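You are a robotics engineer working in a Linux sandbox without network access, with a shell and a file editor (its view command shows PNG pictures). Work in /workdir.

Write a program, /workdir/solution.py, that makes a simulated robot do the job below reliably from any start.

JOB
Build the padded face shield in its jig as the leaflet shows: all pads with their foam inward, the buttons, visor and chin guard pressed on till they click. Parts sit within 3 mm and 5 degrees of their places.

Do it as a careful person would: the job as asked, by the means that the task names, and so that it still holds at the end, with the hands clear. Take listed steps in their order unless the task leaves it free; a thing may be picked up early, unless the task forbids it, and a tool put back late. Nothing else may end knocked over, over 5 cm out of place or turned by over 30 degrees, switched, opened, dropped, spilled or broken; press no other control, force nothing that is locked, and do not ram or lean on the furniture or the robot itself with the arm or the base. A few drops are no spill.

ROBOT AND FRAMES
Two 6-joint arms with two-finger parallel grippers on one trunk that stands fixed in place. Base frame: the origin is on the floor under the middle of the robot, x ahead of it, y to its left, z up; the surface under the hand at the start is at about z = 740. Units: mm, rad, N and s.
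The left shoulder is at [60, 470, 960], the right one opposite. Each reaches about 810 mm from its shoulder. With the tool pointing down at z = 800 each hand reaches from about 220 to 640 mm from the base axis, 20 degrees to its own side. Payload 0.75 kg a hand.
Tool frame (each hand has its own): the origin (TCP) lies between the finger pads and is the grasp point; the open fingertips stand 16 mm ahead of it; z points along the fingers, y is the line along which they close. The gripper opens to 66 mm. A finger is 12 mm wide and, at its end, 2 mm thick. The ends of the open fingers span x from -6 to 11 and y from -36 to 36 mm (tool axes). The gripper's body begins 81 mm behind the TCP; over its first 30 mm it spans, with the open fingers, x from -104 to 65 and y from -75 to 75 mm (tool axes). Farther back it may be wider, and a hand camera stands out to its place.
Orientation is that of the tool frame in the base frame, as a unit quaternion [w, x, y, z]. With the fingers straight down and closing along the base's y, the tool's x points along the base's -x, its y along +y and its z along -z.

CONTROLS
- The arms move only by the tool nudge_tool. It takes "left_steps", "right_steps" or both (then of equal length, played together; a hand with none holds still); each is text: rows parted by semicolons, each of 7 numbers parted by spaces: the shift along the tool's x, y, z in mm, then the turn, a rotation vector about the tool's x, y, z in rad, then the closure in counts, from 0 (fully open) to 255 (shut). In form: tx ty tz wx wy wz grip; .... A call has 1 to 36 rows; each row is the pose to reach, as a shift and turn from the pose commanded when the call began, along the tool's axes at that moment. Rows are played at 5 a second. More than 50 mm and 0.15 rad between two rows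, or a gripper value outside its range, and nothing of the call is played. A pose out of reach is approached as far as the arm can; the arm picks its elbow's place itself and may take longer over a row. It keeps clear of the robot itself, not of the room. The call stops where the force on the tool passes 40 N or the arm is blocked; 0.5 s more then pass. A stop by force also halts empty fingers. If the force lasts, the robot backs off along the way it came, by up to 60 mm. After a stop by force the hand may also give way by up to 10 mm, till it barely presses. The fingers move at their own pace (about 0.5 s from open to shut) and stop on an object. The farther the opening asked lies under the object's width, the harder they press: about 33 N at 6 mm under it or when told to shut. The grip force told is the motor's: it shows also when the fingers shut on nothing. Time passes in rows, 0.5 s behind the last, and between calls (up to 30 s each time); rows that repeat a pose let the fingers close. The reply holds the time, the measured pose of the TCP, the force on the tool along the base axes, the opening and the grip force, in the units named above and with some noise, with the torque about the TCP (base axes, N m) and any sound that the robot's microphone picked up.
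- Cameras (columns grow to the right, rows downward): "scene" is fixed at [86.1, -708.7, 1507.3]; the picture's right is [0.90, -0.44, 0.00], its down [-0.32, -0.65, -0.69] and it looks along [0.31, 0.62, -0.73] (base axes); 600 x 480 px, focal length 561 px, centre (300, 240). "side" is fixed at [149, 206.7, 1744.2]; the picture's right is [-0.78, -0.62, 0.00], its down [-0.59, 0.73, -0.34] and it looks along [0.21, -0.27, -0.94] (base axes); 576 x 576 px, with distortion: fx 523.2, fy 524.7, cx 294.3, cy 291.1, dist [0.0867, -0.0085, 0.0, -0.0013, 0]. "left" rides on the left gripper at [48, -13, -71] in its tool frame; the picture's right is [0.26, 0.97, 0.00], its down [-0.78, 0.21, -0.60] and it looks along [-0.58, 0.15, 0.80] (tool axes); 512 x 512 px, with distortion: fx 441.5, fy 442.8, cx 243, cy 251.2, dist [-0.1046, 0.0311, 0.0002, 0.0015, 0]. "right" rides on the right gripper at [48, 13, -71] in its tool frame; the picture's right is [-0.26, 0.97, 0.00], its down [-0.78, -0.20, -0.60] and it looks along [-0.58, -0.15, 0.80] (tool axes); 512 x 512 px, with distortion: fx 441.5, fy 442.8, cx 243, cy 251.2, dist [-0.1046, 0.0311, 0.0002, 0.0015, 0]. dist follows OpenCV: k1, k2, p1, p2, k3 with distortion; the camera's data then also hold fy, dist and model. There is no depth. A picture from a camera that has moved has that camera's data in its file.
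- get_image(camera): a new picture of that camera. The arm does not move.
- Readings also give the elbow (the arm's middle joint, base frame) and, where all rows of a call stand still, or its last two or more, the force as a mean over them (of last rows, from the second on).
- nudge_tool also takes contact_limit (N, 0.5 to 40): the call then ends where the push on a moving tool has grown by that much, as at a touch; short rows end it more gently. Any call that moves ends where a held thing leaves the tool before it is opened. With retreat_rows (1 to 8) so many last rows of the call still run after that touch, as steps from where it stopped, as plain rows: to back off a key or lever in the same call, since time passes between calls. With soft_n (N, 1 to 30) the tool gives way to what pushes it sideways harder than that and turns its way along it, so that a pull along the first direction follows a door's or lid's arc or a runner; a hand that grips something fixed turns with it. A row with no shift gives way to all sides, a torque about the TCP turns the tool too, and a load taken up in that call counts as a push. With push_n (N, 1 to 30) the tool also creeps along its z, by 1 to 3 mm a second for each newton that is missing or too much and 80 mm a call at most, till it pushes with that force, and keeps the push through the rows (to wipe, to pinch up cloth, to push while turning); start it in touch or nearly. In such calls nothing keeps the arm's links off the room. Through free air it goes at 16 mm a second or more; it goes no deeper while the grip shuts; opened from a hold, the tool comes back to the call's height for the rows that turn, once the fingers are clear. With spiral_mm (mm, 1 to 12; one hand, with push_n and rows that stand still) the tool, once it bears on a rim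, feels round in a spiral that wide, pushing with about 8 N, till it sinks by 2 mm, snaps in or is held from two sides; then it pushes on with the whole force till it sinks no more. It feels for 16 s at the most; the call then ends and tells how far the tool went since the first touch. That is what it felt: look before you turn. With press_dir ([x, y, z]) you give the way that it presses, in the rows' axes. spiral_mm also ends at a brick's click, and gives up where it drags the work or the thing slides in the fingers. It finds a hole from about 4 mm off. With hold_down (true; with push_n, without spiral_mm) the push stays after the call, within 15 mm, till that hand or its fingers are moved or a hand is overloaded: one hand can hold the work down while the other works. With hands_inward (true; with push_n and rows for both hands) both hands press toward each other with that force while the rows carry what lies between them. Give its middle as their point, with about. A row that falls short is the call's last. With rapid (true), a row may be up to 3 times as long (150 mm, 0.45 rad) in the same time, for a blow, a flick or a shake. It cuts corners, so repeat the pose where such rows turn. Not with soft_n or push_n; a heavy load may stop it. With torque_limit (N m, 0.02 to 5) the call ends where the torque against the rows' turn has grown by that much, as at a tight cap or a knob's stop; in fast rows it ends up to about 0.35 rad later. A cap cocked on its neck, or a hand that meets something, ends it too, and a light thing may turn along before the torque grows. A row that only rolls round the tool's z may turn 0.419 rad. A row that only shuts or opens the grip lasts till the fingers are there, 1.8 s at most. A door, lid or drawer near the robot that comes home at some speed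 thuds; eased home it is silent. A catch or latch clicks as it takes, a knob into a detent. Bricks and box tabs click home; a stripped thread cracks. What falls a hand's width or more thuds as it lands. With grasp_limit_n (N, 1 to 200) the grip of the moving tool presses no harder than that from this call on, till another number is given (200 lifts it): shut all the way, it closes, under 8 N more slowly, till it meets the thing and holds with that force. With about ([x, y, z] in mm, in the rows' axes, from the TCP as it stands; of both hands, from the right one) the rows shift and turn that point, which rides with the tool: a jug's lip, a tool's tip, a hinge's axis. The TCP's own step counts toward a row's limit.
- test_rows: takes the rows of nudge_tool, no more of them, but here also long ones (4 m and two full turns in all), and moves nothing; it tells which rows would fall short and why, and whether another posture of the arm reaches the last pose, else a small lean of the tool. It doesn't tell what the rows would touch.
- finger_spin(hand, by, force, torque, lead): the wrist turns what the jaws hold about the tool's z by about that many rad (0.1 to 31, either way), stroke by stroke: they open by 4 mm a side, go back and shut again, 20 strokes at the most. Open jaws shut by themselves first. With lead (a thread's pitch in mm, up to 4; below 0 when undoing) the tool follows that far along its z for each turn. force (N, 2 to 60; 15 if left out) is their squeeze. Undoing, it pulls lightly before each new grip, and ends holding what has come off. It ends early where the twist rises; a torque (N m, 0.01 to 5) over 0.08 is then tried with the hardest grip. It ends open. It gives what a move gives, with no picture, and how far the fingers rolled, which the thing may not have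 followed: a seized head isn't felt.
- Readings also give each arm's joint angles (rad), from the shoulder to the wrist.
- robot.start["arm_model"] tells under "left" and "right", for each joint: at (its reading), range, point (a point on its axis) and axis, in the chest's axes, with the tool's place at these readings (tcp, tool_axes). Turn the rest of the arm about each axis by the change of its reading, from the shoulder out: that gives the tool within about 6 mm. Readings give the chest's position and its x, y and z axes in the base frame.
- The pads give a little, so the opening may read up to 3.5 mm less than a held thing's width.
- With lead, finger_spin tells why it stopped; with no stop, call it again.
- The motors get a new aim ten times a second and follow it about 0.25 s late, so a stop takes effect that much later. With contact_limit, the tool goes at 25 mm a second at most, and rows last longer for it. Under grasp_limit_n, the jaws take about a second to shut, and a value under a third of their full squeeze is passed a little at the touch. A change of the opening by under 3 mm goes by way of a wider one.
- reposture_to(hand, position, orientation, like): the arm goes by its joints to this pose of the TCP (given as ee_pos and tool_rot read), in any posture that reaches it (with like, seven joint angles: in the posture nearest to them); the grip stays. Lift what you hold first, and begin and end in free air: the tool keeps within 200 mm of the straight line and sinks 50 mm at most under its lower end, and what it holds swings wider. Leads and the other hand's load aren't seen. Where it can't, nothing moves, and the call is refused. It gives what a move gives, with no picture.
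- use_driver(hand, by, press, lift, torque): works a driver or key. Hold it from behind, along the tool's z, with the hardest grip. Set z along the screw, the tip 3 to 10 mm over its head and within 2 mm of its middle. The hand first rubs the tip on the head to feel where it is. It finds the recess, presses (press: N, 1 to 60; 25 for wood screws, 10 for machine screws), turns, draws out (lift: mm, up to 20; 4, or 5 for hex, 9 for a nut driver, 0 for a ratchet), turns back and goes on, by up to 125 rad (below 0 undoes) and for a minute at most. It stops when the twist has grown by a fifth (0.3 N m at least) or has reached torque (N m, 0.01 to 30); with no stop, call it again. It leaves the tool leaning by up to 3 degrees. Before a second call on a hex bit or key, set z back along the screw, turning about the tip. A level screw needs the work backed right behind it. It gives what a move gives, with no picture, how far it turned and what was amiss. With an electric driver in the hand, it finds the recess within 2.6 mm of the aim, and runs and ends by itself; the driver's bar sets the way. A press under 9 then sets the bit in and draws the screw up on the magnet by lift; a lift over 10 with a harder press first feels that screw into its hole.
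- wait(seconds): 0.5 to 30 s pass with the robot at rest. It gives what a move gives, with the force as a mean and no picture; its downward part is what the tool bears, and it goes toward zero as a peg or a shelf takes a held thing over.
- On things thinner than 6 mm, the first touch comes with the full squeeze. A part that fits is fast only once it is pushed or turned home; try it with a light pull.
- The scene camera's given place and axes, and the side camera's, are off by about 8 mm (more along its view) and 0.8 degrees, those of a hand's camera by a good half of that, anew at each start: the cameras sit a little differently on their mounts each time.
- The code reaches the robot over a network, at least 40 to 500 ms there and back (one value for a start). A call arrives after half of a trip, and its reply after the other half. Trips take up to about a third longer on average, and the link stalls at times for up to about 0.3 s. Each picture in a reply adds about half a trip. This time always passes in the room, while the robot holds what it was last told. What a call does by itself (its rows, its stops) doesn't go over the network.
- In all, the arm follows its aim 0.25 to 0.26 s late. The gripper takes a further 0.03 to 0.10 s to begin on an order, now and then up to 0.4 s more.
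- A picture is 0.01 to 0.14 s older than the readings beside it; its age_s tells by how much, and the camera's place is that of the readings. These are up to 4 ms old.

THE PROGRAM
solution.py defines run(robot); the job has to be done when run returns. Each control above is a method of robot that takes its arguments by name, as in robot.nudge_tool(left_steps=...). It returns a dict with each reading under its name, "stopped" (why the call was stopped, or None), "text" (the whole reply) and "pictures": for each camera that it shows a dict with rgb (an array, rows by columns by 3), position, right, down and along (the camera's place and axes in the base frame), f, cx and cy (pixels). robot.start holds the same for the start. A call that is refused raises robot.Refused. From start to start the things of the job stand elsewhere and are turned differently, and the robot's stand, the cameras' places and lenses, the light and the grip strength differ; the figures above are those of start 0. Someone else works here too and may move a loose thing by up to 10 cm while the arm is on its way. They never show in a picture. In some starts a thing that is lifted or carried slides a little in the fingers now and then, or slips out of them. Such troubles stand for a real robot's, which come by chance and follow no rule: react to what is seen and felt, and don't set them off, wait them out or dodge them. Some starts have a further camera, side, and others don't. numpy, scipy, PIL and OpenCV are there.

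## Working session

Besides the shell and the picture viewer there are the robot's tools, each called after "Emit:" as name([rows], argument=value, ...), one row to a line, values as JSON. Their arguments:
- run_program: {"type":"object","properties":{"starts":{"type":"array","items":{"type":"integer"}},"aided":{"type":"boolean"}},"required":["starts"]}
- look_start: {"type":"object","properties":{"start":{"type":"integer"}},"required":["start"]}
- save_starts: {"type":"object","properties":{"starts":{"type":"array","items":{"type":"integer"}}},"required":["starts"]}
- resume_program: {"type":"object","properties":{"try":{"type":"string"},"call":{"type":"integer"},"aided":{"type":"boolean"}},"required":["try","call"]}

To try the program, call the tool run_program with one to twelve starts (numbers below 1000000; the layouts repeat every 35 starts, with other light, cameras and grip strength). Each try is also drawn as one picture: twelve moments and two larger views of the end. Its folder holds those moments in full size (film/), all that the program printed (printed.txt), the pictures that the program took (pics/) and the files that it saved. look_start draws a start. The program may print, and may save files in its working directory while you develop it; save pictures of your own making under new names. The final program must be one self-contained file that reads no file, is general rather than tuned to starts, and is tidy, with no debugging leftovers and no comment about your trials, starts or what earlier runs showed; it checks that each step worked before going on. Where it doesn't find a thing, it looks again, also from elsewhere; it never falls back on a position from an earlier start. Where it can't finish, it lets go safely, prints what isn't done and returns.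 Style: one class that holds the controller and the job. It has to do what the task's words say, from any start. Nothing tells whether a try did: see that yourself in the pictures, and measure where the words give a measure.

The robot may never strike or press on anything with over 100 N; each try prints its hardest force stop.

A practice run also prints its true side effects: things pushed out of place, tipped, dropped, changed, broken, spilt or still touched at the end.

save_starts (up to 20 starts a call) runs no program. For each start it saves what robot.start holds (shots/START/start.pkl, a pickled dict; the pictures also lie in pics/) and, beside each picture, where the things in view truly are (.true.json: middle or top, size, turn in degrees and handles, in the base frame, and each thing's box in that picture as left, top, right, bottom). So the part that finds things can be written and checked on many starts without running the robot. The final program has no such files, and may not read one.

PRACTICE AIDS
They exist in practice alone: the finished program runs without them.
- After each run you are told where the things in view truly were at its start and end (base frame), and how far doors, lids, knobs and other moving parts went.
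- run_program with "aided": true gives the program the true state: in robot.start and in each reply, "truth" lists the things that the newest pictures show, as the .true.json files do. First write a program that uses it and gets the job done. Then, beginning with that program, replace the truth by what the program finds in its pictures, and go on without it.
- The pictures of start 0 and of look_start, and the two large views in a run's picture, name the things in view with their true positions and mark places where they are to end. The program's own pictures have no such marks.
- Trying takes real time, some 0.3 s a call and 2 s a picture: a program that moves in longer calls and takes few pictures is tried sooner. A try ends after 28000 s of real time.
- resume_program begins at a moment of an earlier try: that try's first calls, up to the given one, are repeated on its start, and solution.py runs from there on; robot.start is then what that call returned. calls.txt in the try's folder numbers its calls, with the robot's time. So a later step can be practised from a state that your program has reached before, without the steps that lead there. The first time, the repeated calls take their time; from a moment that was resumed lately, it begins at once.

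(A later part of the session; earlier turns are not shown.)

```bash
cd /workdir; cat src/a_head.py src/b_solids.py src/c_parts.py
```

```text
"""Builds the padded face shield in its jig with two arms and their hand cameras.

The arms are soft and their readings are off, so everything is measured in pictures: models of the
parts are fitted to the edges that the hand cameras see, and one Kalman filter holds the errors of
the arms and cameras together with the poses of the parts.  Lengths are in mm, angles in rad.
"""

import functools
import itertools
from types import SimpleNamespace as Record

import cv2
import numpy as np
from scipy import ndimage
from scipy.spatial import ConvexHull, cKDTree
from scipy.spatial.transform import Rotation

TABLE = 740.0


# ---------------------------------------------------------------- poses (4 x 4, single or stacked)

def pose(position=(0, 0, 0), axes=np.eye(3)):
    stack = np.broadcast_shapes(np.shape(position)[:-1], np.shape(axes)[:-2])
    matrix = np.zeros(stack + (4, 4))
    matrix[..., :3, :3], matrix[..., :3, 3], matrix[..., 3, 3] = axes, position, 1
    return matrix


def shift(x, y, z):
    return pose(np.stack(np.broadcast_arrays(x, y, z), -1))


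def turn(axis, angle):
    """A pure turn about axis 0, 1 or 2."""
    i, j = (axis + 1) % 3, (axis + 2) % 3
    matrix = np.tile(np.eye(4), np.shape(angle) + (1, 1))
    matrix[..., i, i] = matrix[..., j, j] = np.cos(angle)
    matrix[..., j, i], matrix[..., i, j] = np.sin(angle), -np.sin(angle)
    return matrix


def flat(x, y, z=0.0, yaw=0.0):
    return shift(x, y, z) @ turn(2, yaw)


def inverse(matrix):
    axes = np.swapaxes(matrix[..., :3, :3], -1, -2)
    return pose(-(axes @ matrix[..., :3, 3:])[..., 0], axes)


def twist(vector):
    """The pose given by a shift and a rotation vector."""
    vector = np.array(vector, float)
    axes = Rotation.from_rotvec(vector[..., 3:].reshape(-1, 3)).as_matrix()
    return pose(vector[..., :3], axes.reshape(vector.shape[:-1] + (3, 3)))


def untwist(matrix):
    turns = Rotation.from_matrix(matrix[..., :3, :3].reshape(-1, 3, 3)).as_rotvec()
    return np.concatenate([matrix[..., :3, 3], turns.reshape(matrix.shape[:-2] + (3,))], -1)


def adjoint(matrix):
    """Takes a small twist about this pose to the frame that the pose is given in."""
    axes = matrix[:3, :3]
    return np.block([[axes, np.cross(matrix[:3, 3], axes.T).T], [np.zeros((3, 3)), axes]])


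def carry(matrix, points):
    """Rows of points, moved by a pose."""
    axes = np.swapaxes(matrix[..., :3, :3], -1, -2)
    return np.asarray(points, float) @ axes + matrix[..., None, :3, 3]


def heading(matrix):
    return np.arctan2(matrix[..., 1, 0], matrix[..., 0, 0])


def tilt(matrix):
    return np.arccos(np.clip(matrix[..., 2, 2], -1, 1))


def norm(vector):
    return np.linalg.norm(vector, axis=-1)


def unit(vector):
    return vector / (norm(vector)[..., None] + 1e-12)


def dot(a, b):
    return np.einsum("...i,...i", a, b)


def grid(*axes):
    return np.stack(np.meshgrid(*axes, indexing="ij"), -1)


# ---------------------------------------------------------------- solids made of convex pieces

COLOURS = {"wood": (190, 150, 95), "board": (205, 203, 185), "blue": (25, 50, 105),
           "green": (25, 105, 35), "red": (140, 22, 18), "yellow": (170, 140, 15),
           "orange": (190, 85, 20), "black": (28, 28, 28), "white": (190, 182, 165),
           "finger": (22, 17, 8), "glass": (135, 125, 100)}
PAINTS = list(COLOURS)
WOOD, BOARD, BLACK, WHITE, FINGER, GLASS = map(
    PAINTS.index, ("wood", "board", "black", "white", "finger", "glass"))


def block(low, high, bevel=0.0):
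    """Corner points of a box with bevelled edges."""
    middle, half = np.add(low, high) / 2, np.subtract(high, low) / 2
    signs = np.array(list(itertools.product((-1, 1), repeat=3)))
    insets = bevel * (1 - np.eye(3)) if bevel else np.zeros((1, 3))
    return np.vstack([middle + signs * (half - inset) for inset in insets])


def bar(start, end, width, bottom, top, bevel=0.55):
    """A box that stands on the line between two points of the plane."""
    along = np.subtract(end, start)
    place = flat(*start, 0, np.arctan2(along[1], along[0]))
    return carry(place, block((0, -width / 2, bottom), (norm(along), width / 2, top), bevel))


def lathe(middle, profile, sides=20):
    """A round piece from (radius, height) pairs."""
    angles = np.arange(sides) * 2 * np.pi / sides
    return np.array([(middle[0] + r * np.cos(a), middle[1] + r * np.sin(a), z)
                     for r, z in profile for a in angles])


def arc(radii, heights, half_angle, count, centre=0.0):
    """A wall of straight pieces along an arc that bulges toward +x."""
    angles = np.linspace(-half_angle, half_angle, count + 1)
    return [np.array([(centre + r * np.cos(a), r * np.sin(a), z)
                      for r, z, a in itertools.product(radii, heights, ends)])
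            for ends in zip(angles, angles[1:])]


def mirrored(pieces):
    return list(pieces) + [piece * (1, -1, 1) for piece in pieces]


def thinned(points, spacing):
    return points[np.unique(np.round(points / spacing), axis=0, return_index=True)[1]]


def convex(points):
    """Corners and planes of the points' hull, the plane of the largest face first."""
    hull = ConvexHull(points)
    a, b, c = points[hull.simplices.T]
    planes, face = np.unique(hull.equations.round(5), axis=0, return_inverse=True)
    areas = np.bincount(face.ravel(), norm(np.cross(b - a, c - a)))
    return Record(corners=points[hull.vertices], planes=planes[np.argsort(-areas)])


def hull_edges(points, spacing):
    """Rows of: a point on an edge of the hull, the edge's way, the normals of its two faces."""
    hull, rows = ConvexHull(points), []
    normals = hull.equations[:, :3]
    for i, k in itertools.product(range(len(normals)), range(3)):
        j = hull.neighbors[i, k]
        if j > i and normals[i] @ normals[j] < 0.9999:
            a, b = points[np.delete(hull.simplices[i], k)]
            count, way = max(1, round(norm(b - a) / spacing)), unit(b - a)
            rows += [(a + (b - a) * (n + 0.5) / count, way, normals[i], normals[j])
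                     for n in range(count)]
    return np.array(rows)


def solid(spacing, lowest_edge=-np.inf, **painted):
    """A model from lists of convex pieces, each under the name of its paint."""
    pieces = [piece for group in painted.values() for piece in group]
    paints = np.array([PAINTS.index(paint) for paint, group in painted.items() for _ in group])
    planes = [convex(piece).planes for piece in pieces]
    middles = np.array([(piece.min(0) + piece.max(0)) / 2 for piece in pieces])
    edges = [hull_edges(piece, spacing) for piece in pieces]
    edge_paints, edges = np.repeat(paints, [len(rows) for rows in edges]), np.vstack(edges)
    used = edges[:, 0, 2] > lowest_edge
    return Record(pieces=pieces, paints=paints, middles=middles, hull=convex(np.vstack(pieces)),
                  radii=np.array([norm(p - middle).max() for p, middle in zip(pieces, middles)]),
                  planes=np.array([np.resize(p, (max(map(len, planes)), 4)) for p in planes], "f4"),
                  points=edges[used, 0], ways=edges[used, 1], faces=edges[used, 2:],
                  edge_paints=edge_paints[used], cloud=thinned(edges[:, 0], 1.3 * spacing))


def cast(bodies, rays):
    """Depth, paint and index of the first body on each ray; bodies: (solid, pose in the camera)."""
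    depth, ways = np.full(len(rays), np.inf), unit(rays)
    paint, owner = np.zeros(len(rays), int), np.full(len(rays), -1)
    for index, (body, place) in enumerate(bodies):
        middles = carry(place, body.middles)
        ray, piece = np.nonzero(ways @ middles.T > np.sqrt(np.maximum(
            dot(middles, middles) - body.radii ** 2, 0)) - 1e3 * (norm(middles) < body.radii))
        planes = (body.planes @ inverse(place)).astype("f4").T
        for some in (planes[:, :6], planes) if len(ray) else ():
            (x, y, z, outside), (u, v, w) = some.take(piece, 2), rays.T.astype("f4").take(ray, 1)
            slope = x * u + y * v + z * w
            crossing = -outside / np.where(slope == 0, 1e-9, slope)
            enter = np.where(slope < 0, crossing, 0).max(0)
            hits = enter < np.minimum(np.where(slope < 0, np.inf, crossing).min(0), depth[ray])
            hits = np.flatnonzero(hits)[np.argsort(-enter[hits])]
            ray, piece, enter = ray[hits], piece[hits], enter[hits]
        if len(ray):
            depth[ray], paint[ray], owner[ray] = enter, body.paints[piece], index
    return depth, paint, owner


def distance_to(shape, places, cloud, cap=30.0):
    """How near the cloud of points comes to a convex shape, at each of its places."""
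    corners = carry(places, shape.corners)
    low, high = corners.min(1) - cap, corners.max(1) + cap
    cloud = cloud[((cloud > low.min(0)) & (cloud < high.max(0))).all(1)]
    i, j = np.nonzero(((cloud > low[:, None]) & (cloud < high[:, None])).all(2))
    local = np.einsum("nk,nkj->nj", cloud[j] - places[i, :3, 3], places[i, :3, :3])
    least = np.full(len(places), cap)
    np.minimum.at(least, i, (local @ shape.planes[:, :3].T + shape.planes[:, 3]).max(1))
    return least


# ---------------------------------------------------------------- the jig and the parts

PLATE = 8.0                       # thickness of the jig's plate
RADIUS = 96.4                     # of the frame's channel and the chin guard
PIN, BEND, BROW = np.array([(-68.0, 72.0), (33.9, 72.0), (76.0, 30.0)])
DIAGONAL = (BEND + BROW) / 2
STRAP_BACK = -37.9


def jig_solid():
    def guide(x, y, yaw):
        profile = ((0, 0), (0, 3.2), (2.8, 7.4), (8.7, 7.4), (8.7, 0))
        points = [(a, b, z) for a, z in profile for b in (-6.9, 6.9)]
        return carry(flat(x, y, PLATE, yaw), points)

    support = block((-115.4, 21.15, PLATE), (-99.7, 28.85, PLATE + 7.8), 1.3)
    return solid(2.0, lowest_edge=3.0, board=[block((-122.5, -110, 0), (122.5, 110, PLATE), 1.5)],
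                 red=[guide(103.7, 0, 0)]
                 + mirrored([guide(-37.5, 74.5, np.pi / 2), guide(-77.9, 72, np.pi), support]))


def nubs(middle, way, top):
    """The two stops on a band between which a pad sits."""
    return [bar(middle + side * 7.9 * unit(way), middle + side * 11.8 * unit(way), 3.3, top - 1,
                top + 2.8) for side in (-1, 1)]


def frame_solid():
    def strut(start, angle):
        return bar(start, (4 + 94.4 * np.cos(angle), 94.4 * np.sin(angle)), 3.6, 0, 8.1)

    half = [bar((-54.4, 72), BEND, 3.3, 0, 16), bar(PIN, (-52.4, 72), 3.3, 0, 7.8),
            bar(BEND, BROW, 3.3, 0, 16), *nubs(DIAGONAL, BROW - BEND, 16),
            *nubs(np.array([4.0, 72.0]), BEND - PIN, 16), strut(BEND, 1.177), strut(BROW, 0.394),
            lathe(PIN, ((6.5, 0), (7.3, 0.8), (7.3, 7), (6.5, 7.8))),
            lathe(PIN, ((2.8, 3), (2.8, 25.6), (1.6, 26.8)), 12),
            carry(flat(4, 0, 0, 1.221), block((RADIUS - 3.6, 1.35, 0), (RADIUS + 3.7, 4.2, 11.2)))]
    channel = [piece for radii, top in (((-3.6, -2.6), 17.3), ((2.4, 3.5), 13.4), ((-3, 3), 3))
               for piece in arc(np.add(radii, RADIUS), (0, top), 1.221, 10, 4)]
    brow = [bar(BROW * (1, -1), BROW, 3.3, 0, 16), *nubs(BROW * (1, 0), BROW * (0, 1), 16)]
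    return solid(2.0, blue=mirrored(half) + brow + channel)


def strap_solid():
    ring, bend = np.array([0.0, 72.0]), np.array([STRAP_BACK, 33.0])
    half = [bar(ring + 5 * unit(bend - ring), bend, 3.2, 0, 11.8), lathe(ring, ((7.3, 0), (7.3, 12)))]
    back = [bar(bend * (1, -1), bend, 3.2, 0, 11.8), *nubs(bend * (1, 0), ring, 11.8)]
    return solid(1.5, green=mirrored(half) + back)


def pad_solid(half_length, paint):
    """The clip's middle is the origin; the foam is on the +y side."""
    clip = [block((-6.8, -3.9, 15.5), (6.8, 3.9, 17.6), 0.45),
            *mirrored([block((-6.8, 1.9, 4), (6.8, 3.9, 16))])]
    foam = [block((-half_length, 3.9, 0), (half_length, 14, 17), 2.05)]
    return solid(1.0, white=clip, **{paint: foam})


def button_solid():
    return solid(1.0, red=[lathe((0, 0), ((8.5, 0), (8.5, 12), (7.7, 12.8)), 40)])


def visor_solid():
    return solid(3.0, glass=arc((95.4, 96.6), (-0.3, 160.3), 1.222, 30, -RADIUS))


def guard_solid():
    return solid(1.5, orange=arc((RADIUS - 3.86, RADIUS + 3.86), (0, 14.9), 0.733, 6, -RADIUS))


def grips(spots, height, lowest, spins=(0,)):
    """Ways to hold a part. Spots: x, y, the yaw of the fingers' plane, the width, the opening, a cost.

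    The fingers lean about their closing line, pass through the spot at this height and end just
    above the lowest level. A round part may be held at any of the spins about its axis.
    """
    rows = np.array([(*spot, flip, lean) for spot in spots for flip in (0, np.pi)
                     for lean in np.radians(np.arange(-49, 50, 7))])
    x, y, yaw, width, opening, cost, flip, lean = rows.T
    beyond = (height - lowest - 5 * np.abs(np.sin(lean))) / np.cos(lean)
    tools = flat(x, y, height, yaw + flip) @ turn(1, np.pi + lean) @ shift(-3, 0, beyond - 16)
    return Record(tools=turn(2, np.array(spins))[:, None] @ tools, width=width, opening=opening,
                  cost=cost + (lean / 0.6) ** 2)


def on_arc(angles, radius, width, opening):
    return [(radius * np.cos(a) - RADIUS, radius * np.sin(a), a + np.pi / 2, width, opening,
             3 * a * a)
            for a in angles]


def both_sides(spots):
    return spots + [(x, -y, -yaw, *rest) for x, y, yaw, *rest in spots]


def kind(body, paint, area, count=1, landmark=False, in_view=0.8, **handling):
    """Area: about how much of its paint shows from above. Landmarks are tracked in every picture."""
    return Record(solid=body, paint=paint, area=area, count=count, landmark=landmark,
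                  in_view=in_view, **handling)


def pad_kind(half_length, paint, count):
    spots = [(0, 5, 0, 18, 30, 0), (0, 9.5, np.pi / 2, 2 * half_length, 2 * half_length + 12, 2)]
    return kind(pad_solid(half_length, paint), paint, 28 * half_length, count,
                grips=grips(spots, 11, 4), keys=[(-7, 0, 3), (7, 0, 3)])


def part_kinds():
    """For each kind: its model, how it may be held, and the points that have to meet their places."""
    frame_spots = both_sides([(x, 72, 0, 3.3, 18, 1) for x in (-16, 4, 20)]
                             + [(*DIAGONAL, -np.pi / 4, 3.3, 14, 0)]) + [(76, 0, np.pi / 2, 3.3, 14, 0)]
    strap_spots = both_sides([(-20, 51.4, 0.8, 3.2, 18, 1), (STRAP_BACK, 0, np.pi / 2, 3.2, 18, 0)])[:3]
    return {
        "jig": kind(jig_solid(), "board", 45000, landmark=True, in_view=0.6),
        "frame": kind(frame_solid(), "blue", 4000, landmark=True, grips=grips(frame_spots, 10, 3),
                      keys=[(104, 0, 0), (-68, 72, 0), (-68, -72, 0)]),
        "strap": kind(strap_solid(), "green", 1400, landmark=True, in_view=0.9,
                      grips=grips(strap_spots, 8, 2),
                      keys=[(0, 72, 0), (0, -72, 0), (STRAP_BACK, 0, 0)]),
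        "button": kind(button_solid(), "red", 330, 2, keys=[(0, 0, 0)],
                       grips=grips([(0, 0, 0, 17, 30, 0)], 8, 2.5, np.arange(6) * np.pi / 6)),
        "wide pad": pad_kind(18, "black", 4),
        "temple pad": pad_kind(12, "yellow", 2),
        "visor": kind(visor_solid(), "glass", 11000,
                      grips=grips(on_arc(np.linspace(-0.9, 0.9, 7), 96, 1.5, 22), 148, 138),
                      keys=[(0, 0, 0), (-63, 90, 0), (-63, -90, 0)]),
        "chin guard": kind(guard_solid(), "orange", 1900, in_view=0.9,
                           grips=grips(on_arc(np.linspace(-0.61, 0.61, 6), 95.7, 7.7, 22), 9, 2.5),
                           keys=[(0, 0, 0), (-25, 64, 0), (-25, -64, 0)])}


def leaflet_steps():
    """Each part with what it sits on, and its pose there.

    Gate: the height above that pose at which it has to be in line to go on.
    Snap: the most force that a part which snaps on may be given.
    Rub: how far it is pushed to and fro to find its place between two stops.
    """
    def seat(name, base, place, gate, snap=0, rub=0, doubt=0.6, hover=18, play=2.2):
        return Record(name=name, base=base, place=place, gate=gate, snap=snap, rub=rub, doubt=doubt,
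                      hover=hover, play=play, part=None)

    def pad(name, base, *place):
        return seat(name, base, flat(*place), 11.5, rub=2.5)

    return [seat("frame", "jig", shift(-1.5, 0, PLATE), 7.4, doubt=1.3),
            seat("strap", "frame", shift(PIN[0], 0, 7.8), 19, play=5),
            *[seat("button", "frame", shift(PIN[0], side * PIN[1], 19.8), 7, 16) for side in (1, -1)],
            pad("wide pad", "frame", BROW[0], 0, 0.5, np.pi / 2),
            pad("wide pad", "frame", *DIAGONAL, 0.5, 3 * np.pi / 4),
            pad("wide pad", "frame", *DIAGONAL * (1, -1), 0.5, np.pi / 4),
            pad("wide pad", "strap", STRAP_BACK, 0, -3.7, -np.pi / 2),
            pad("temple pad", "frame", 4, 72, 0.5, np.pi),
            pad("temple pad", "frame", 4, -72, 0.5, 0),
            seat("visor", "frame", shift(4 + RADIUS, 0, 3), 14.3, 28, hover=43),
            seat("chin guard", "visor", shift(0, 0, 152), 8, 28)]
```

```bash
cd /workdir; cat src/d_arm.py src/e_vision.py src/f_find.py
```

```text
# ---------------------------------------------------------------- the arms

UPPER_ARM, FOREARM, HAND = np.array([60.0, 0.0, 300.0]), 300.0, 200.0
FULL_REACH = 601.0                # of the wrist from the shoulder
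FINGERTIPS = shift(3, 0, 13)      # where the fingers bear on a part, in the tool frame
CLOSURES = ((0, 10, 19, 35, 50, 66), (255, 220, 180, 120, 60, 0))   # opening against counts
OPEN, SHUT = 66.0, 0.0
SHELF = (183.0, 833.0)            # x and z of the front edge of the robot's body
STIFFNESS = np.array([200, 330, 300, 30, 45, 15]) * 1000.0          # N mm per rad

# What the filter holds for an arm, and how far each entry may be off.
OFFSETS, SAG, BASE, FLANGE, DRIFT, MOUNT = (slice(a, b) for a, b in itertools.pairwise(
    (0, 6, 9, 15, 21, 27, 33)))
DRIFT_SPREAD = np.repeat((0.7, 0.004), 3)
ARM_SPREAD = np.r_[[0.04] * 6, [0.012] * 3, np.repeat((3, 0.006, 1.5, 0.01), 3), DRIFT_SPREAD,
                   np.repeat((4.5, 0.006), 3)]


def shoulder(side):
    """Side is -1 for the left arm and 1 for the right."""
    return np.array([60.0, -470.0 * side, 960.0])


def forward(side, joints):
    """The poses of the forearm (at the wrist) and of the tool."""
    waist, lift, elbow, roll, pitch, spin = np.moveaxis(joints, -1, 0)
    forearm = (pose(shoulder(side)) @ turn(2, side * waist) @ turn(1, lift) @ pose(UPPER_ARM)
               @ turn(1, elbow) @ shift(0, 0, FOREARM))
    wrist = turn(2, side * roll) @ turn(1, pitch) @ turn(2, side * spin)
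    return forearm, forearm @ wrist @ shift(0, 0, HAND)


def wrist_from_shoulder(side, tools):
    return tools[..., :3, 3] - HAND * tools[..., :3, 2] - shoulder(side)


def backward(side, tools):
    """The joints for tool poses; one out of reach is approached as far as it can be."""
    wrist = wrist_from_shoulder(side, tools)
    far, upper = np.clip(norm(wrist), 60, FULL_REACH), norm(UPPER_ARM)
    crook = np.arctan2(UPPER_ARM[0], UPPER_ARM[2])
    waist = np.arctan2(wrist[..., 1], wrist[..., 0])
    lift = (np.arctan2(norm(wrist[..., :2]), wrist[..., 2]) - crook
            - np.arccos((upper ** 2 + far ** 2 - FOREARM ** 2) / (2 * upper * far)))
    elbow = crook + np.arccos((far ** 2 - upper ** 2 - FOREARM ** 2) / (2 * upper * FOREARM))
    rest = inverse(turn(2, waist) @ turn(1, lift + elbow)) @ tools
    return np.stack([side * waist, lift, elbow, side * np.arctan2(rest[..., 1, 2], rest[..., 0, 2]),
                     tilt(rest), side * np.arctan2(rest[..., 2, 1], -rest[..., 2, 0])], -1)


def levers(joints):
    """How hard the arm's own weight turns each joint."""
    lift, elbow, pitch = joints[..., 1], joints[..., 2], joints[..., 4]
    hand = np.sin(lift + elbow + pitch)
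    fore = np.sin(lift + elbow) + 0.4 * hand
    return np.stack([np.sin(lift + 0.2) + 0.7 * fore, fore, hand], -1) @ np.eye(6)[[1, 2, 4]]


def joint_errors(errors, joints):
    """How far the true joints lie from their readings: offsets, and sag under the arm's weight."""
    return errors[..., OFFSETS] + errors[..., SAG] @ np.eye(6)[[1, 2, 4]] * levers(joints)


def droop(joints):
    """How far each joint would rest from its aim if it had no friction."""
    hanging = np.sin(joints[1] + joints[2]) * np.sin(joints[3]) * np.sin(joints[4])
    return np.array([0, 2 + 14 * levers(joints)[1], 8, -10 * hanging, 0, 0]) / 1000


def stiction(joints):
    """How far short of that friction lets each joint stop."""
    return np.array([2.8, 3.3 + 9.8 * abs(levers(joints)[1]), 7, 2, 3.4, 2]) / 1000


def aim_for(joints, change):
    """The aim that turns the joints by this much, against their friction and the arm's weight."""
    band = stiction(joints + change)
    share = np.interp(abs(change) / band, (0, 0.016, 0.075, 0.2, 0.6, 2), (0, 0.48, 0.68, 0.8, 0.92, 1))
    return joints + change + np.sign(change) * share * band - droop(joints + change)


def give(side, joints, force):
    """How far beyond their places the joints must aim for the fingertips to exert this force."""
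    tips = (forward(side, joints + 1e-4 * np.eye(7, 6, -1))[1] @ FINGERTIPS)[:, :3, 3]
    return (tips[1:] - tips[0]) / 1e-4 @ force / STIFFNESS


def strain(side, tools, joints):
    """How awkward each posture is; infinite where the arm should not go."""
    far = norm(wrist_from_shoulder(side, tools))
    waist, lift, elbow, roll, pitch, spin = np.moveaxis(joints, -1, 0)
    allowed = ((far < 598) & (abs(waist) < 1.9) & (lift > -1.5) & (lift < 1.17) & (elbow < 2.7)
               & (abs(roll) < 1.6) & (pitch > 0.3) & (pitch < 2.1) & (abs(spin) < 2.92))
    cost = ((np.maximum(far - 560, 0) / 32) ** 2 + (np.maximum(0.8 - pitch, 0) / 0.4) ** 2
            + (roll / 1.5) ** 2 + (np.maximum(abs(spin) - 2.6, 0) / 0.3) ** 2)
    return np.where(allowed, cost, np.inf)


def finger_pieces(opening, margin=0.0):
    """The two fingers, each a wedge."""
    sections = ((16, (-1.85 - margin, 8.15 + margin), (0, 1.6 + margin / 2)),
                (-60, (-28.1 - margin, 23.6 + margin), (7, 33.85 + margin)))
    return mirrored([np.array([(x, opening / 2 + y, z) for z, xs, ys in sections
                               for x in xs for y in ys])])


@functools.lru_cache(maxsize=None)
def fingers_solid(opening):
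    return solid(1.5, finger=finger_pieces(opening))


@functools.lru_cache(maxsize=None)
def finger_shapes(opening):
    return [convex(piece) for piece in finger_pieces(opening, 1.5)]


HAND_SHAPES = [convex(block(*corners)) for corners in (
    ((-104, -35, -111), (65, 35, -81)), ((-35, -75, -111), (40, 75, -62)),
    ((38, -28, -81), (60, 28, -62)), ((-60, -50, -230), (45, 50, -111)))]
FOREARM_SHAPE = convex(block((-35, -45, -FOREARM), (35, 45, 20)))
HAND_CLOUD = np.vstack([hull_edges(shape.corners, 20)[:, 0]
                        for shape in HAND_SHAPES + finger_shapes(OPEN)])
HAND_SOLID = solid(50, finger=[shape.corners for shape in HAND_SHAPES])
FOREARM_SOLID = solid(50, finger=[FOREARM_SHAPE.corners])
FOREARM_CLOUD = hull_edges(FOREARM_SHAPE.corners, 25)[:, 0]


# ---------------------------------------------------------------- fitting models to pictures

def tones(rgb):
    """Two colour ratios and the brightness, as logarithms: light and shade change them little."""
    red, green, blue = np.moveaxis(np.log(rgb + 12), -1, 0)
    return np.stack([red - green, blue - green, 0.3 * green], -1)


def tone_steps():
    """The step in tone where one paint shows against another; none where such edges mislead."""
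    steps = TONES[:, None] - TONES
    steps[:, FINGER] = steps[WHITE, [BLACK, WOOD]] = steps[GLASS] = 0
    steps[GLASS, [WOOD, BOARD]] = (-0.11, 0.08, -0.08)
    return steps


TONES = tones(np.array(list(COLOURS.values()), float))
TONE_STEPS = tone_steps()
BLOOM = 0.3                       # pixels by which a whole outline may look too wide or too narrow


def read_view(picture):
    rgb = picture["rgb"].astype("f4")
    return Record(rgb=rgb, tones=tones(cv2.GaussianBlur(rgb, (0, 0), 1.2)),
                  size=np.array(rgb.shape[1::-1]), centre=np.array([picture["cx"], picture["cy"]]),
                  focal=np.array([picture["f"], picture.get("fy", picture["f"])]),
                  lens=np.array(picture.get("dist", [0] * 5), float))


def pixels(view, xy):
    """Where rays (x, y, 1) of the camera fall in its picture."""
    x, y = xy[..., 0], xy[..., 1]
    k1, k2, p1, p2, k3 = view.lens
    square = np.minimum(x * x + y * y, 1.5)
    gain = 1 + square * (k1 + square * (k2 + square * k3))
    return view.centre + view.focal * np.stack(
        [x * gain + 2 * p1 * x * y + p2 * (square + 2 * x * x),
         y * gain + 2 * p2 * x * y + p1 * (square + 2 * y * y)], -1)


def project(view, points, border=4):
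    """The rays to points of the camera's frame, and which of them lie in the picture."""
    xy = points[..., :2] / np.maximum(points[..., 2:], 1)
    spots = pixels(view, xy)
    return xy, (points[..., 2] > 15) & ((spots > border) & (spots < view.size - 1 - border)).all(-1)


def rays(xy):
    return np.concatenate([xy, np.ones(xy.shape[:-1] + (1,))], -1)


def sample(image, spots):
    return cv2.remap(image, spots.astype("f4"), None, cv2.INTER_LINEAR,
                     borderMode=cv2.BORDER_REPLICATE)


def outline(view, body, place, others):
    """Points where the body should show against another paint.

    With each come its outward normal in the picture, the step in tone that is expected there, and
    how many pixels it moves along the normal for each entry of a small twist of the body.
    """
    facing = np.einsum("nik,nk->ni", body.faces, body.points - inverse(place)[:3, 3])
    index = np.flatnonzero(facing[:, 0] * facing[:, 1] < 0)
    points = carry(place, body.points[index])
    xy, inside = project(view, points)
    index, points, xy = index[inside], points[inside], xy[inside]
    planes = np.cross(points, body.ways[index] @ place[:3, :3].T)
    planes *= np.sign(dot(planes, body.faces[index].sum(1) @ place[:3, :3].T))[:, None]
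    normals, far, own = unit(planes[:, :2]), points[:, 2], body.edge_paints[index]
    beside = np.vstack([xy + normals * step / view.focal[0] for step in (2, -1, 0.3)])
    depth, paint, owner = (a.reshape(3, -1) for a in cast([(body, place)] + others, rays(beside)))
    steps = TONE_STEPS[own, paint[0]]
    glass = own == GLASS
    grazing = (abs(depth[1] - far) * view.focal[0] / far > 3.5) & ~glass
    keep = (((depth[0] > far - 1.5) | (owner[0] == 0)) & (paint[1] == own) & (owner[1] == 0) & ~grazing
            & (paint[2] == paint[0]) & (depth[2] > far - 3) & (norm(steps) > 0.12))
    pull = np.c_[normals, -dot(normals, xy)] * (view.focal[0] / far[:, None]) @ place[:3, :3]
    slopes = np.c_[pull, np.cross(body.points[index], pull)]
    return Record(xy=xy[keep], normals=normals[keep], slopes=slopes[keep],
                  steps=steps[keep], faint=(glass & (paint[0] != WOOD))[keep])


def likeness(steps, expected):
    """How much of the expected step in tone there is in each step; little in a far greater one."""
    size = norm(expected)
    return np.minimum(dot(steps, expected) / size ** 2, 3.2 - norm(steps) / size)


def slide(view, line, reach):
    """The shift in the picture, up to the reach, at which the outline fits best."""
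    some = slice(None, None, max(1, len(line.xy) // 200))
    spots, normals = pixels(view, line.xy[some]), line.normals[some]
    span = 2.0 * np.arange(-(reach // 2), reach // 2 + 1)
    shifts = grid(span, span).reshape(-1, 2)
    inner, outer = (sample(view.tones, (spots + side * normals)[:, None] + shifts)
                    for side in (-2.5, 2.5))
    score = np.clip(likeness(inner - outer, line.steps[some, None]), -0.3, 0.8).mean(0)
    return shifts[np.argmax(score * (1 - 0.15 * (norm(shifts) / reach) ** 2))]


def find_edges(view, line, reach):
    """How many pixels outside each point of the outline the edge lies, and whether there is one."""
    span = np.arange(-reach - 3, reach + 3.01, 0.5)
    across = line.xy[:, None] + line.normals[:, None] * span[:, None] / view.focal[0]
    profiles = sample(view.rgb, pixels(view, across))
    level = tones(profiles)
    drops, span = likeness(level[:, 4:-8] - level[:, 8:-4], line.steps[:, None]), span[6:-6]
    best = np.argmax(np.minimum(drops, 1.2) * (1 - 0.4 * (span / (reach + 1)) ** 2), 1)
    rows = np.arange(len(best))
    window = profiles[rows[:, None], best[:, None] + np.arange(13)]
    inner, outer = window[:, :3].mean(1), window[:, -3:].mean(1)
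    shading = (9 * np.eye(3) + 0.09 * inner[:, :, None] * inner[:, None]
               + 0.003 * outer[:, :, None] * outer[:, None])
    weights = np.linalg.solve(shading, (outer - inner)[..., None])[..., 0]
    contrast = dot(weights, outer - inner) + 1e-9
    blend = dot(window[:, 2:-2] - inner[:, None], weights[:, None]) / contrast[:, None]
    offsets = span[best] + 0.5 * (0.5 - np.clip(blend, -0.1, 1.1)).sum(1)
    alike = np.minimum(drops[rows, best], likeness(tones(inner) - tones(outer), line.steps))
    return offsets, (alike > 0.2) & (contrast > 30)


def fit(view, body, expected, spread, others, found=np.zeros(6)):
    """Fits a body to the picture's edges, from its expected pose and that pose's covariance.

    Gives the twist found, what the edges tell about it, and the share of the outline that was seen;
    None where too little of the body is in view.
    """
    line = outline(view, body, expected @ twist(found), others)
    if len(line.xy) < 12:
        return None
    trust = np.linalg.inv(spread + np.diag(np.repeat((1e-4, 1e-8), 3)))
    doubt = np.sqrt(np.percentile(dot(line.slopes @ spread, line.slopes), 90))
    reaches = [r for r in (16, 10, 6) if r < 4 * doubt] + [4, 3, 2]
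    if doubt > 2.5:
        moved = line.normals @ slide(view, line, min(3.5 * doubt, 80))
        found = found + np.linalg.solve(9 * trust + line.slopes.T @ line.slopes, line.slopes.T @ moved)
    for reach in reaches:
        if found.any():
            line = outline(view, body, expected @ twist(found), others)
        if len(line.xy) < 12:
            return None
        offsets, seen = find_edges(view, line, reach)
        misfit = offsets
        for width in (reach / 2, reach / 3, max(reach / 5, 0.6)):
            weights = seen / (1 + (misfit / width) ** 2) / max(0.7, reach / 4) ** 2
            common = weights / (weights.sum() + BLOOM ** -2)
            weighted = weights[:, None] * (line.slopes - common @ line.slopes)
            told = weighted.T @ line.slopes
            change = np.linalg.solve(told + trust, weighted.T @ offsets - trust @ found)
            misfit = offsets - line.slopes @ change
            misfit -= common @ misfit
        found = untwist(twist(found) @ twist(change))
    close, surprise = seen & (abs(misfit) < 1.2), found @ trust @ found
    share = close.sum() / max(12, (close | ~line.faint).sum())
    return Record(twist=found, told=told, pull=(told + trust) @ found, share=share,
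                  count=close.sum(), surprise=surprise, line=line,
                  good=bool(share > 0.55 and close.sum() >= 12 and surprise < 40))


def best_fit(view, body, expected, spread, others, tries):
    """The best of several fits, each but the first begun at a pose drawn from the covariance."""
    starts = np.random.default_rng(0).multivariate_normal(np.zeros(6), spread, tries, method="eigh")
    starts[0] = 0
    fits = filter(None, (fit(view, body, expected, spread, others, start) for start in starts))
    return max(fits, key=lambda found: found.count * found.share ** 2, default=None)


# ---------------------------------------------------------------- finding things in pictures

# The tones in which each paint may show, less the tone of the table's wood.
TONE_RANGES = {"wood": ((-0.25, -0.3, -0.2), (0.15, 0.2, 0.15)),
               "board": ((-0.3, 0.14, -0.01), (-0.07, 0.5, 0.3)),
               "blue": ((-3, 0.5, -1), (0.3, 2, 0)),
               "green": ((-3, -1.5, -0.5), (-0.22, 0.14, 0.02)),
               "red": ((0.3, -0.6, -0.7), (2, 0.45, -0.03)),
               "yellow": ((-0.2, -2.5, -0.25), (0.15, -0.28, 0.15)),
               "orange": ((0.15, -2.5, -0.4), (0.62, 0.15, 0)),
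               "black": ((-0.35, 0, -0.7), (0.1, 0.5, -0.17)),
               "white": ((-0.3, 0.1, -0.05), (-0.06, 0.5, 0.3)),
               "glass": ((-0.28, -0.05, -0.16), (-0.07, 0.35, -0.01))}
PITCH, SIDE = 0.0045, 300         # a chart is a picture drawn anew on a square grid of rays
SEARCH = np.diag(np.square((3, 3, 3, 0.04, 0.04, 0.06)))    # how far a match in it may be off
ZONE = (170, -660), (830, 540)    # the corners of the part of the table that is searched


def chart_rays(low=(0, 0), high=(SIDE, SIDE)):
    return rays((grid(*map(np.arange, low, high)) - SIDE / 2) * PITCH)


def chart_cells(points):
    """Where points of the camera's frame fall in its chart."""
    return np.round(points[..., :2] / np.maximum(points[..., 2:], 30) / PITCH + SIDE / 2).astype(int)


def widened(mask, cells):
    return cv2.dilate(mask.astype("u1"), np.ones((2 * cells + 1,) * 2, "u1")) > 0


def draw(bodies, low=(0, 0), high=(SIDE, SIDE)):
    """The paint that should show in each cell of a part of the chart."""
    ways = chart_rays(low, high)
    return cast(bodies, ways.reshape(-1, 3))[1].reshape(ways.shape[:2])


def read_chart(view, bodies):
    """Where each paint may show, which cells the robot hides, and what the known bodies explain."""
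    xy, inside = project(view, 100 * chart_rays())
    inside[[0, -1]] = inside[:, [0, -1]] = False
    seen = sample(view.tones, pixels(view, xy))
    woody = inside & (abs(seen - TONES[WOOD]) < (0.17, 0.28, 0.25)).all(-1)
    seen = seen - (np.median(seen[woody], 0) if woody.any() else TONES[WOOD])
    expected = draw(bodies)
    clear = inside & ~widened(expected == FINGER, 3)
    shows = {PAINTS.index(paint): clear & ((seen > low) & (seen < high)).all(-1)
             for paint, (low, high) in TONE_RANGES.items()}
    shows[WOOD] &= ~(shows[BOARD] | shows[BLACK] | shows[GLASS] & ~widened(expected == GLASS, 4))
    explained = shows[WOOD] | clear & widened((expected != WOOD) & (expected != GLASS), 4)
    specks = cv2.medianBlur(explained.astype("u1"), 5) == 0
    return Record(shows=shows, clear=clear, expected=expected, explained=explained,
                  free=widened(~widened(specks, 7), 6))


def on_level(eye, cells, height):
    """Where the rays through cells of the chart meet a level."""
    ways = rays((np.array(cells) - SIDE / 2) * PITCH) @ eye[:3, :3].T
    return eye[:3, 3] + ways * (height - eye[2, 3]) / np.minimum(ways[..., 2:], -0.1)


def match(evidence, body, eye, place):
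    """Shifts a resting body to where it agrees best with the evidence for its paints."""
    seen = inverse(eye) @ place
    corners = chart_cells(carry(seen, body.hull.corners))
    low, high = corners.min(0), corners.max(0) + 1
    paints, reach = draw([(body, seen)], low, high), (high - low).max() // 2
    size, middle = (high - low + 2 * reach)[::-1], (low + high - 1)[::-1] / 2
    scores = sum(cv2.matchTemplate(cv2.getRectSubPix(evidence[paint], size.tolist(), middle.tolist()),
                                   (paints == paint).astype("f4"), cv2.TM_CCORR)
                 / np.sqrt((paints == paint).sum() + 1) for paint in set(body.paints))
    moved = np.array(np.unravel_index(scores.argmax(), scores.shape)) - reach
    ends = on_level(eye, middle[::-1] + np.outer((0, 1), moved), carry(place, body.middles)[:, 2].mean())
    return scores.max(), pose(ends[1] - ends[0]) @ place


def best_match(evidence, body, eye, middle):
    """The pose of a body that rests near this point and agrees best with the evidence."""
    centre = pose(body.middles.mean(0) * (1, 1, 0))
    places = flat(*middle, TABLE, np.arange(18) * np.pi / 9) @ inverse(centre)
    for kept, angle in ((4, 0.12), (2, 0.04), (1, 0)):
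        best = sorted((match(evidence, body, eye, place) for place in places), key=lambda m: -m[0])
        places = [place @ centre @ turn(2, change) @ inverse(centre)
                  for _, place in best[:kept] for change in (-angle, 0, angle)]
    return places[0]


def blobs(chart, mask, kind, eye):
    """The patches of a mask that lie on the table, free of clutter, and are about a thing's size."""
    _, labels, stats, middles = cv2.connectedComponentsWithStats(cv2.medianBlur(mask.astype("u1"), 3))
    middles = on_level(eye, middles[:, ::-1], TABLE + kind.solid.middles[:, 2].mean())
    sizes = stats[:, cv2.CC_STAT_AREA] * (norm(middles - eye[:3, 3]) * PITCH) ** 2 / kind.area
    inside = ((middles[:, :2] > ZONE[0]) & (middles[:, :2] < ZONE[1])).all(1)
    for label in np.flatnonzero((inside & (sizes > 0.25) & (sizes < 4))[1:]) + 1:
        blob = labels == label
        ring = widened(blob, 7) & ~widened(blob, 3) & chart.clear
        if chart.explained[ring].sum() > 0.5 * ring.sum():
            yield blob, middles[label, :2]


def sightings(view, chart, kind, eye, others):
    """Poses at which the picture shows things of a kind where none was expected.

    With each comes whether enough of the thing is seen to be sure of it.
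    """
    body, paint = kind.solid, PAINTS.index(kind.paint)
    evidence = {p: ((chart.clear & ~widened(chart.expected == p, 3)) * (2 * chart.shows[p] - 1)
                    ).astype("f4") for p in set(body.paints)}
    taken = np.zeros((SIDE, SIDE), bool)
    for blob, middle in blobs(chart, evidence[paint] > 0, kind, eye):
        if taken[blob].any():
            continue
        place = best_match(evidence, body, eye, middle)
        found = fit(view, body, inverse(eye) @ place, SEARCH, others)
        if found and found.good:
            place = place @ twist(found.twist)
            shown = draw([(body, inverse(eye) @ place)])
            own, whole = shown == paint, widened(shown != WOOD, 2)
            if (evidence[paint][own] > 0).sum() > 0.55 * chart.clear[own].sum() and whole[blob].mean() > 0.7:
                taken |= whole
                yield place, found.share > 0.75 and chart.clear[own].mean() > kind.in_view


# ---------------------------------------------------------------- the map of what else stands there

MAP = grid(np.arange(190, 950, 15), np.arange(-700, 560, 15), TABLE + np.arange(0, 281, 20))
ROOF = grid(np.arange(210, 900, 25), np.arange(-690, 520, 25), [TABLE + 165]).reshape(-1, 3)


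def clutter_points(tops):
    """Points on whatever may stand on the table, from the levels above which it was seen to be free.

    Things are taken to rise from their near edge no more steeply than the leaflet, which leans back.
    """
    tops = ndimage.grey_closing(ndimage.grey_opening(tops, 2), 3)
    rows = np.arange(len(tops))[:, None]
    behind = rows - np.maximum.accumulate(np.where(tops == TABLE, rows, -1))
    tops = np.minimum(tops, TABLE + np.where(behind > rows, 0, 10 + 26 * behind))
    lowest = ndimage.grey_erosion(tops, 3)
    levels = MAP[..., 2]
    return MAP[(levels > TABLE) & (levels <= tops[..., None]) & (levels > lowest[..., None] - 20)]
```

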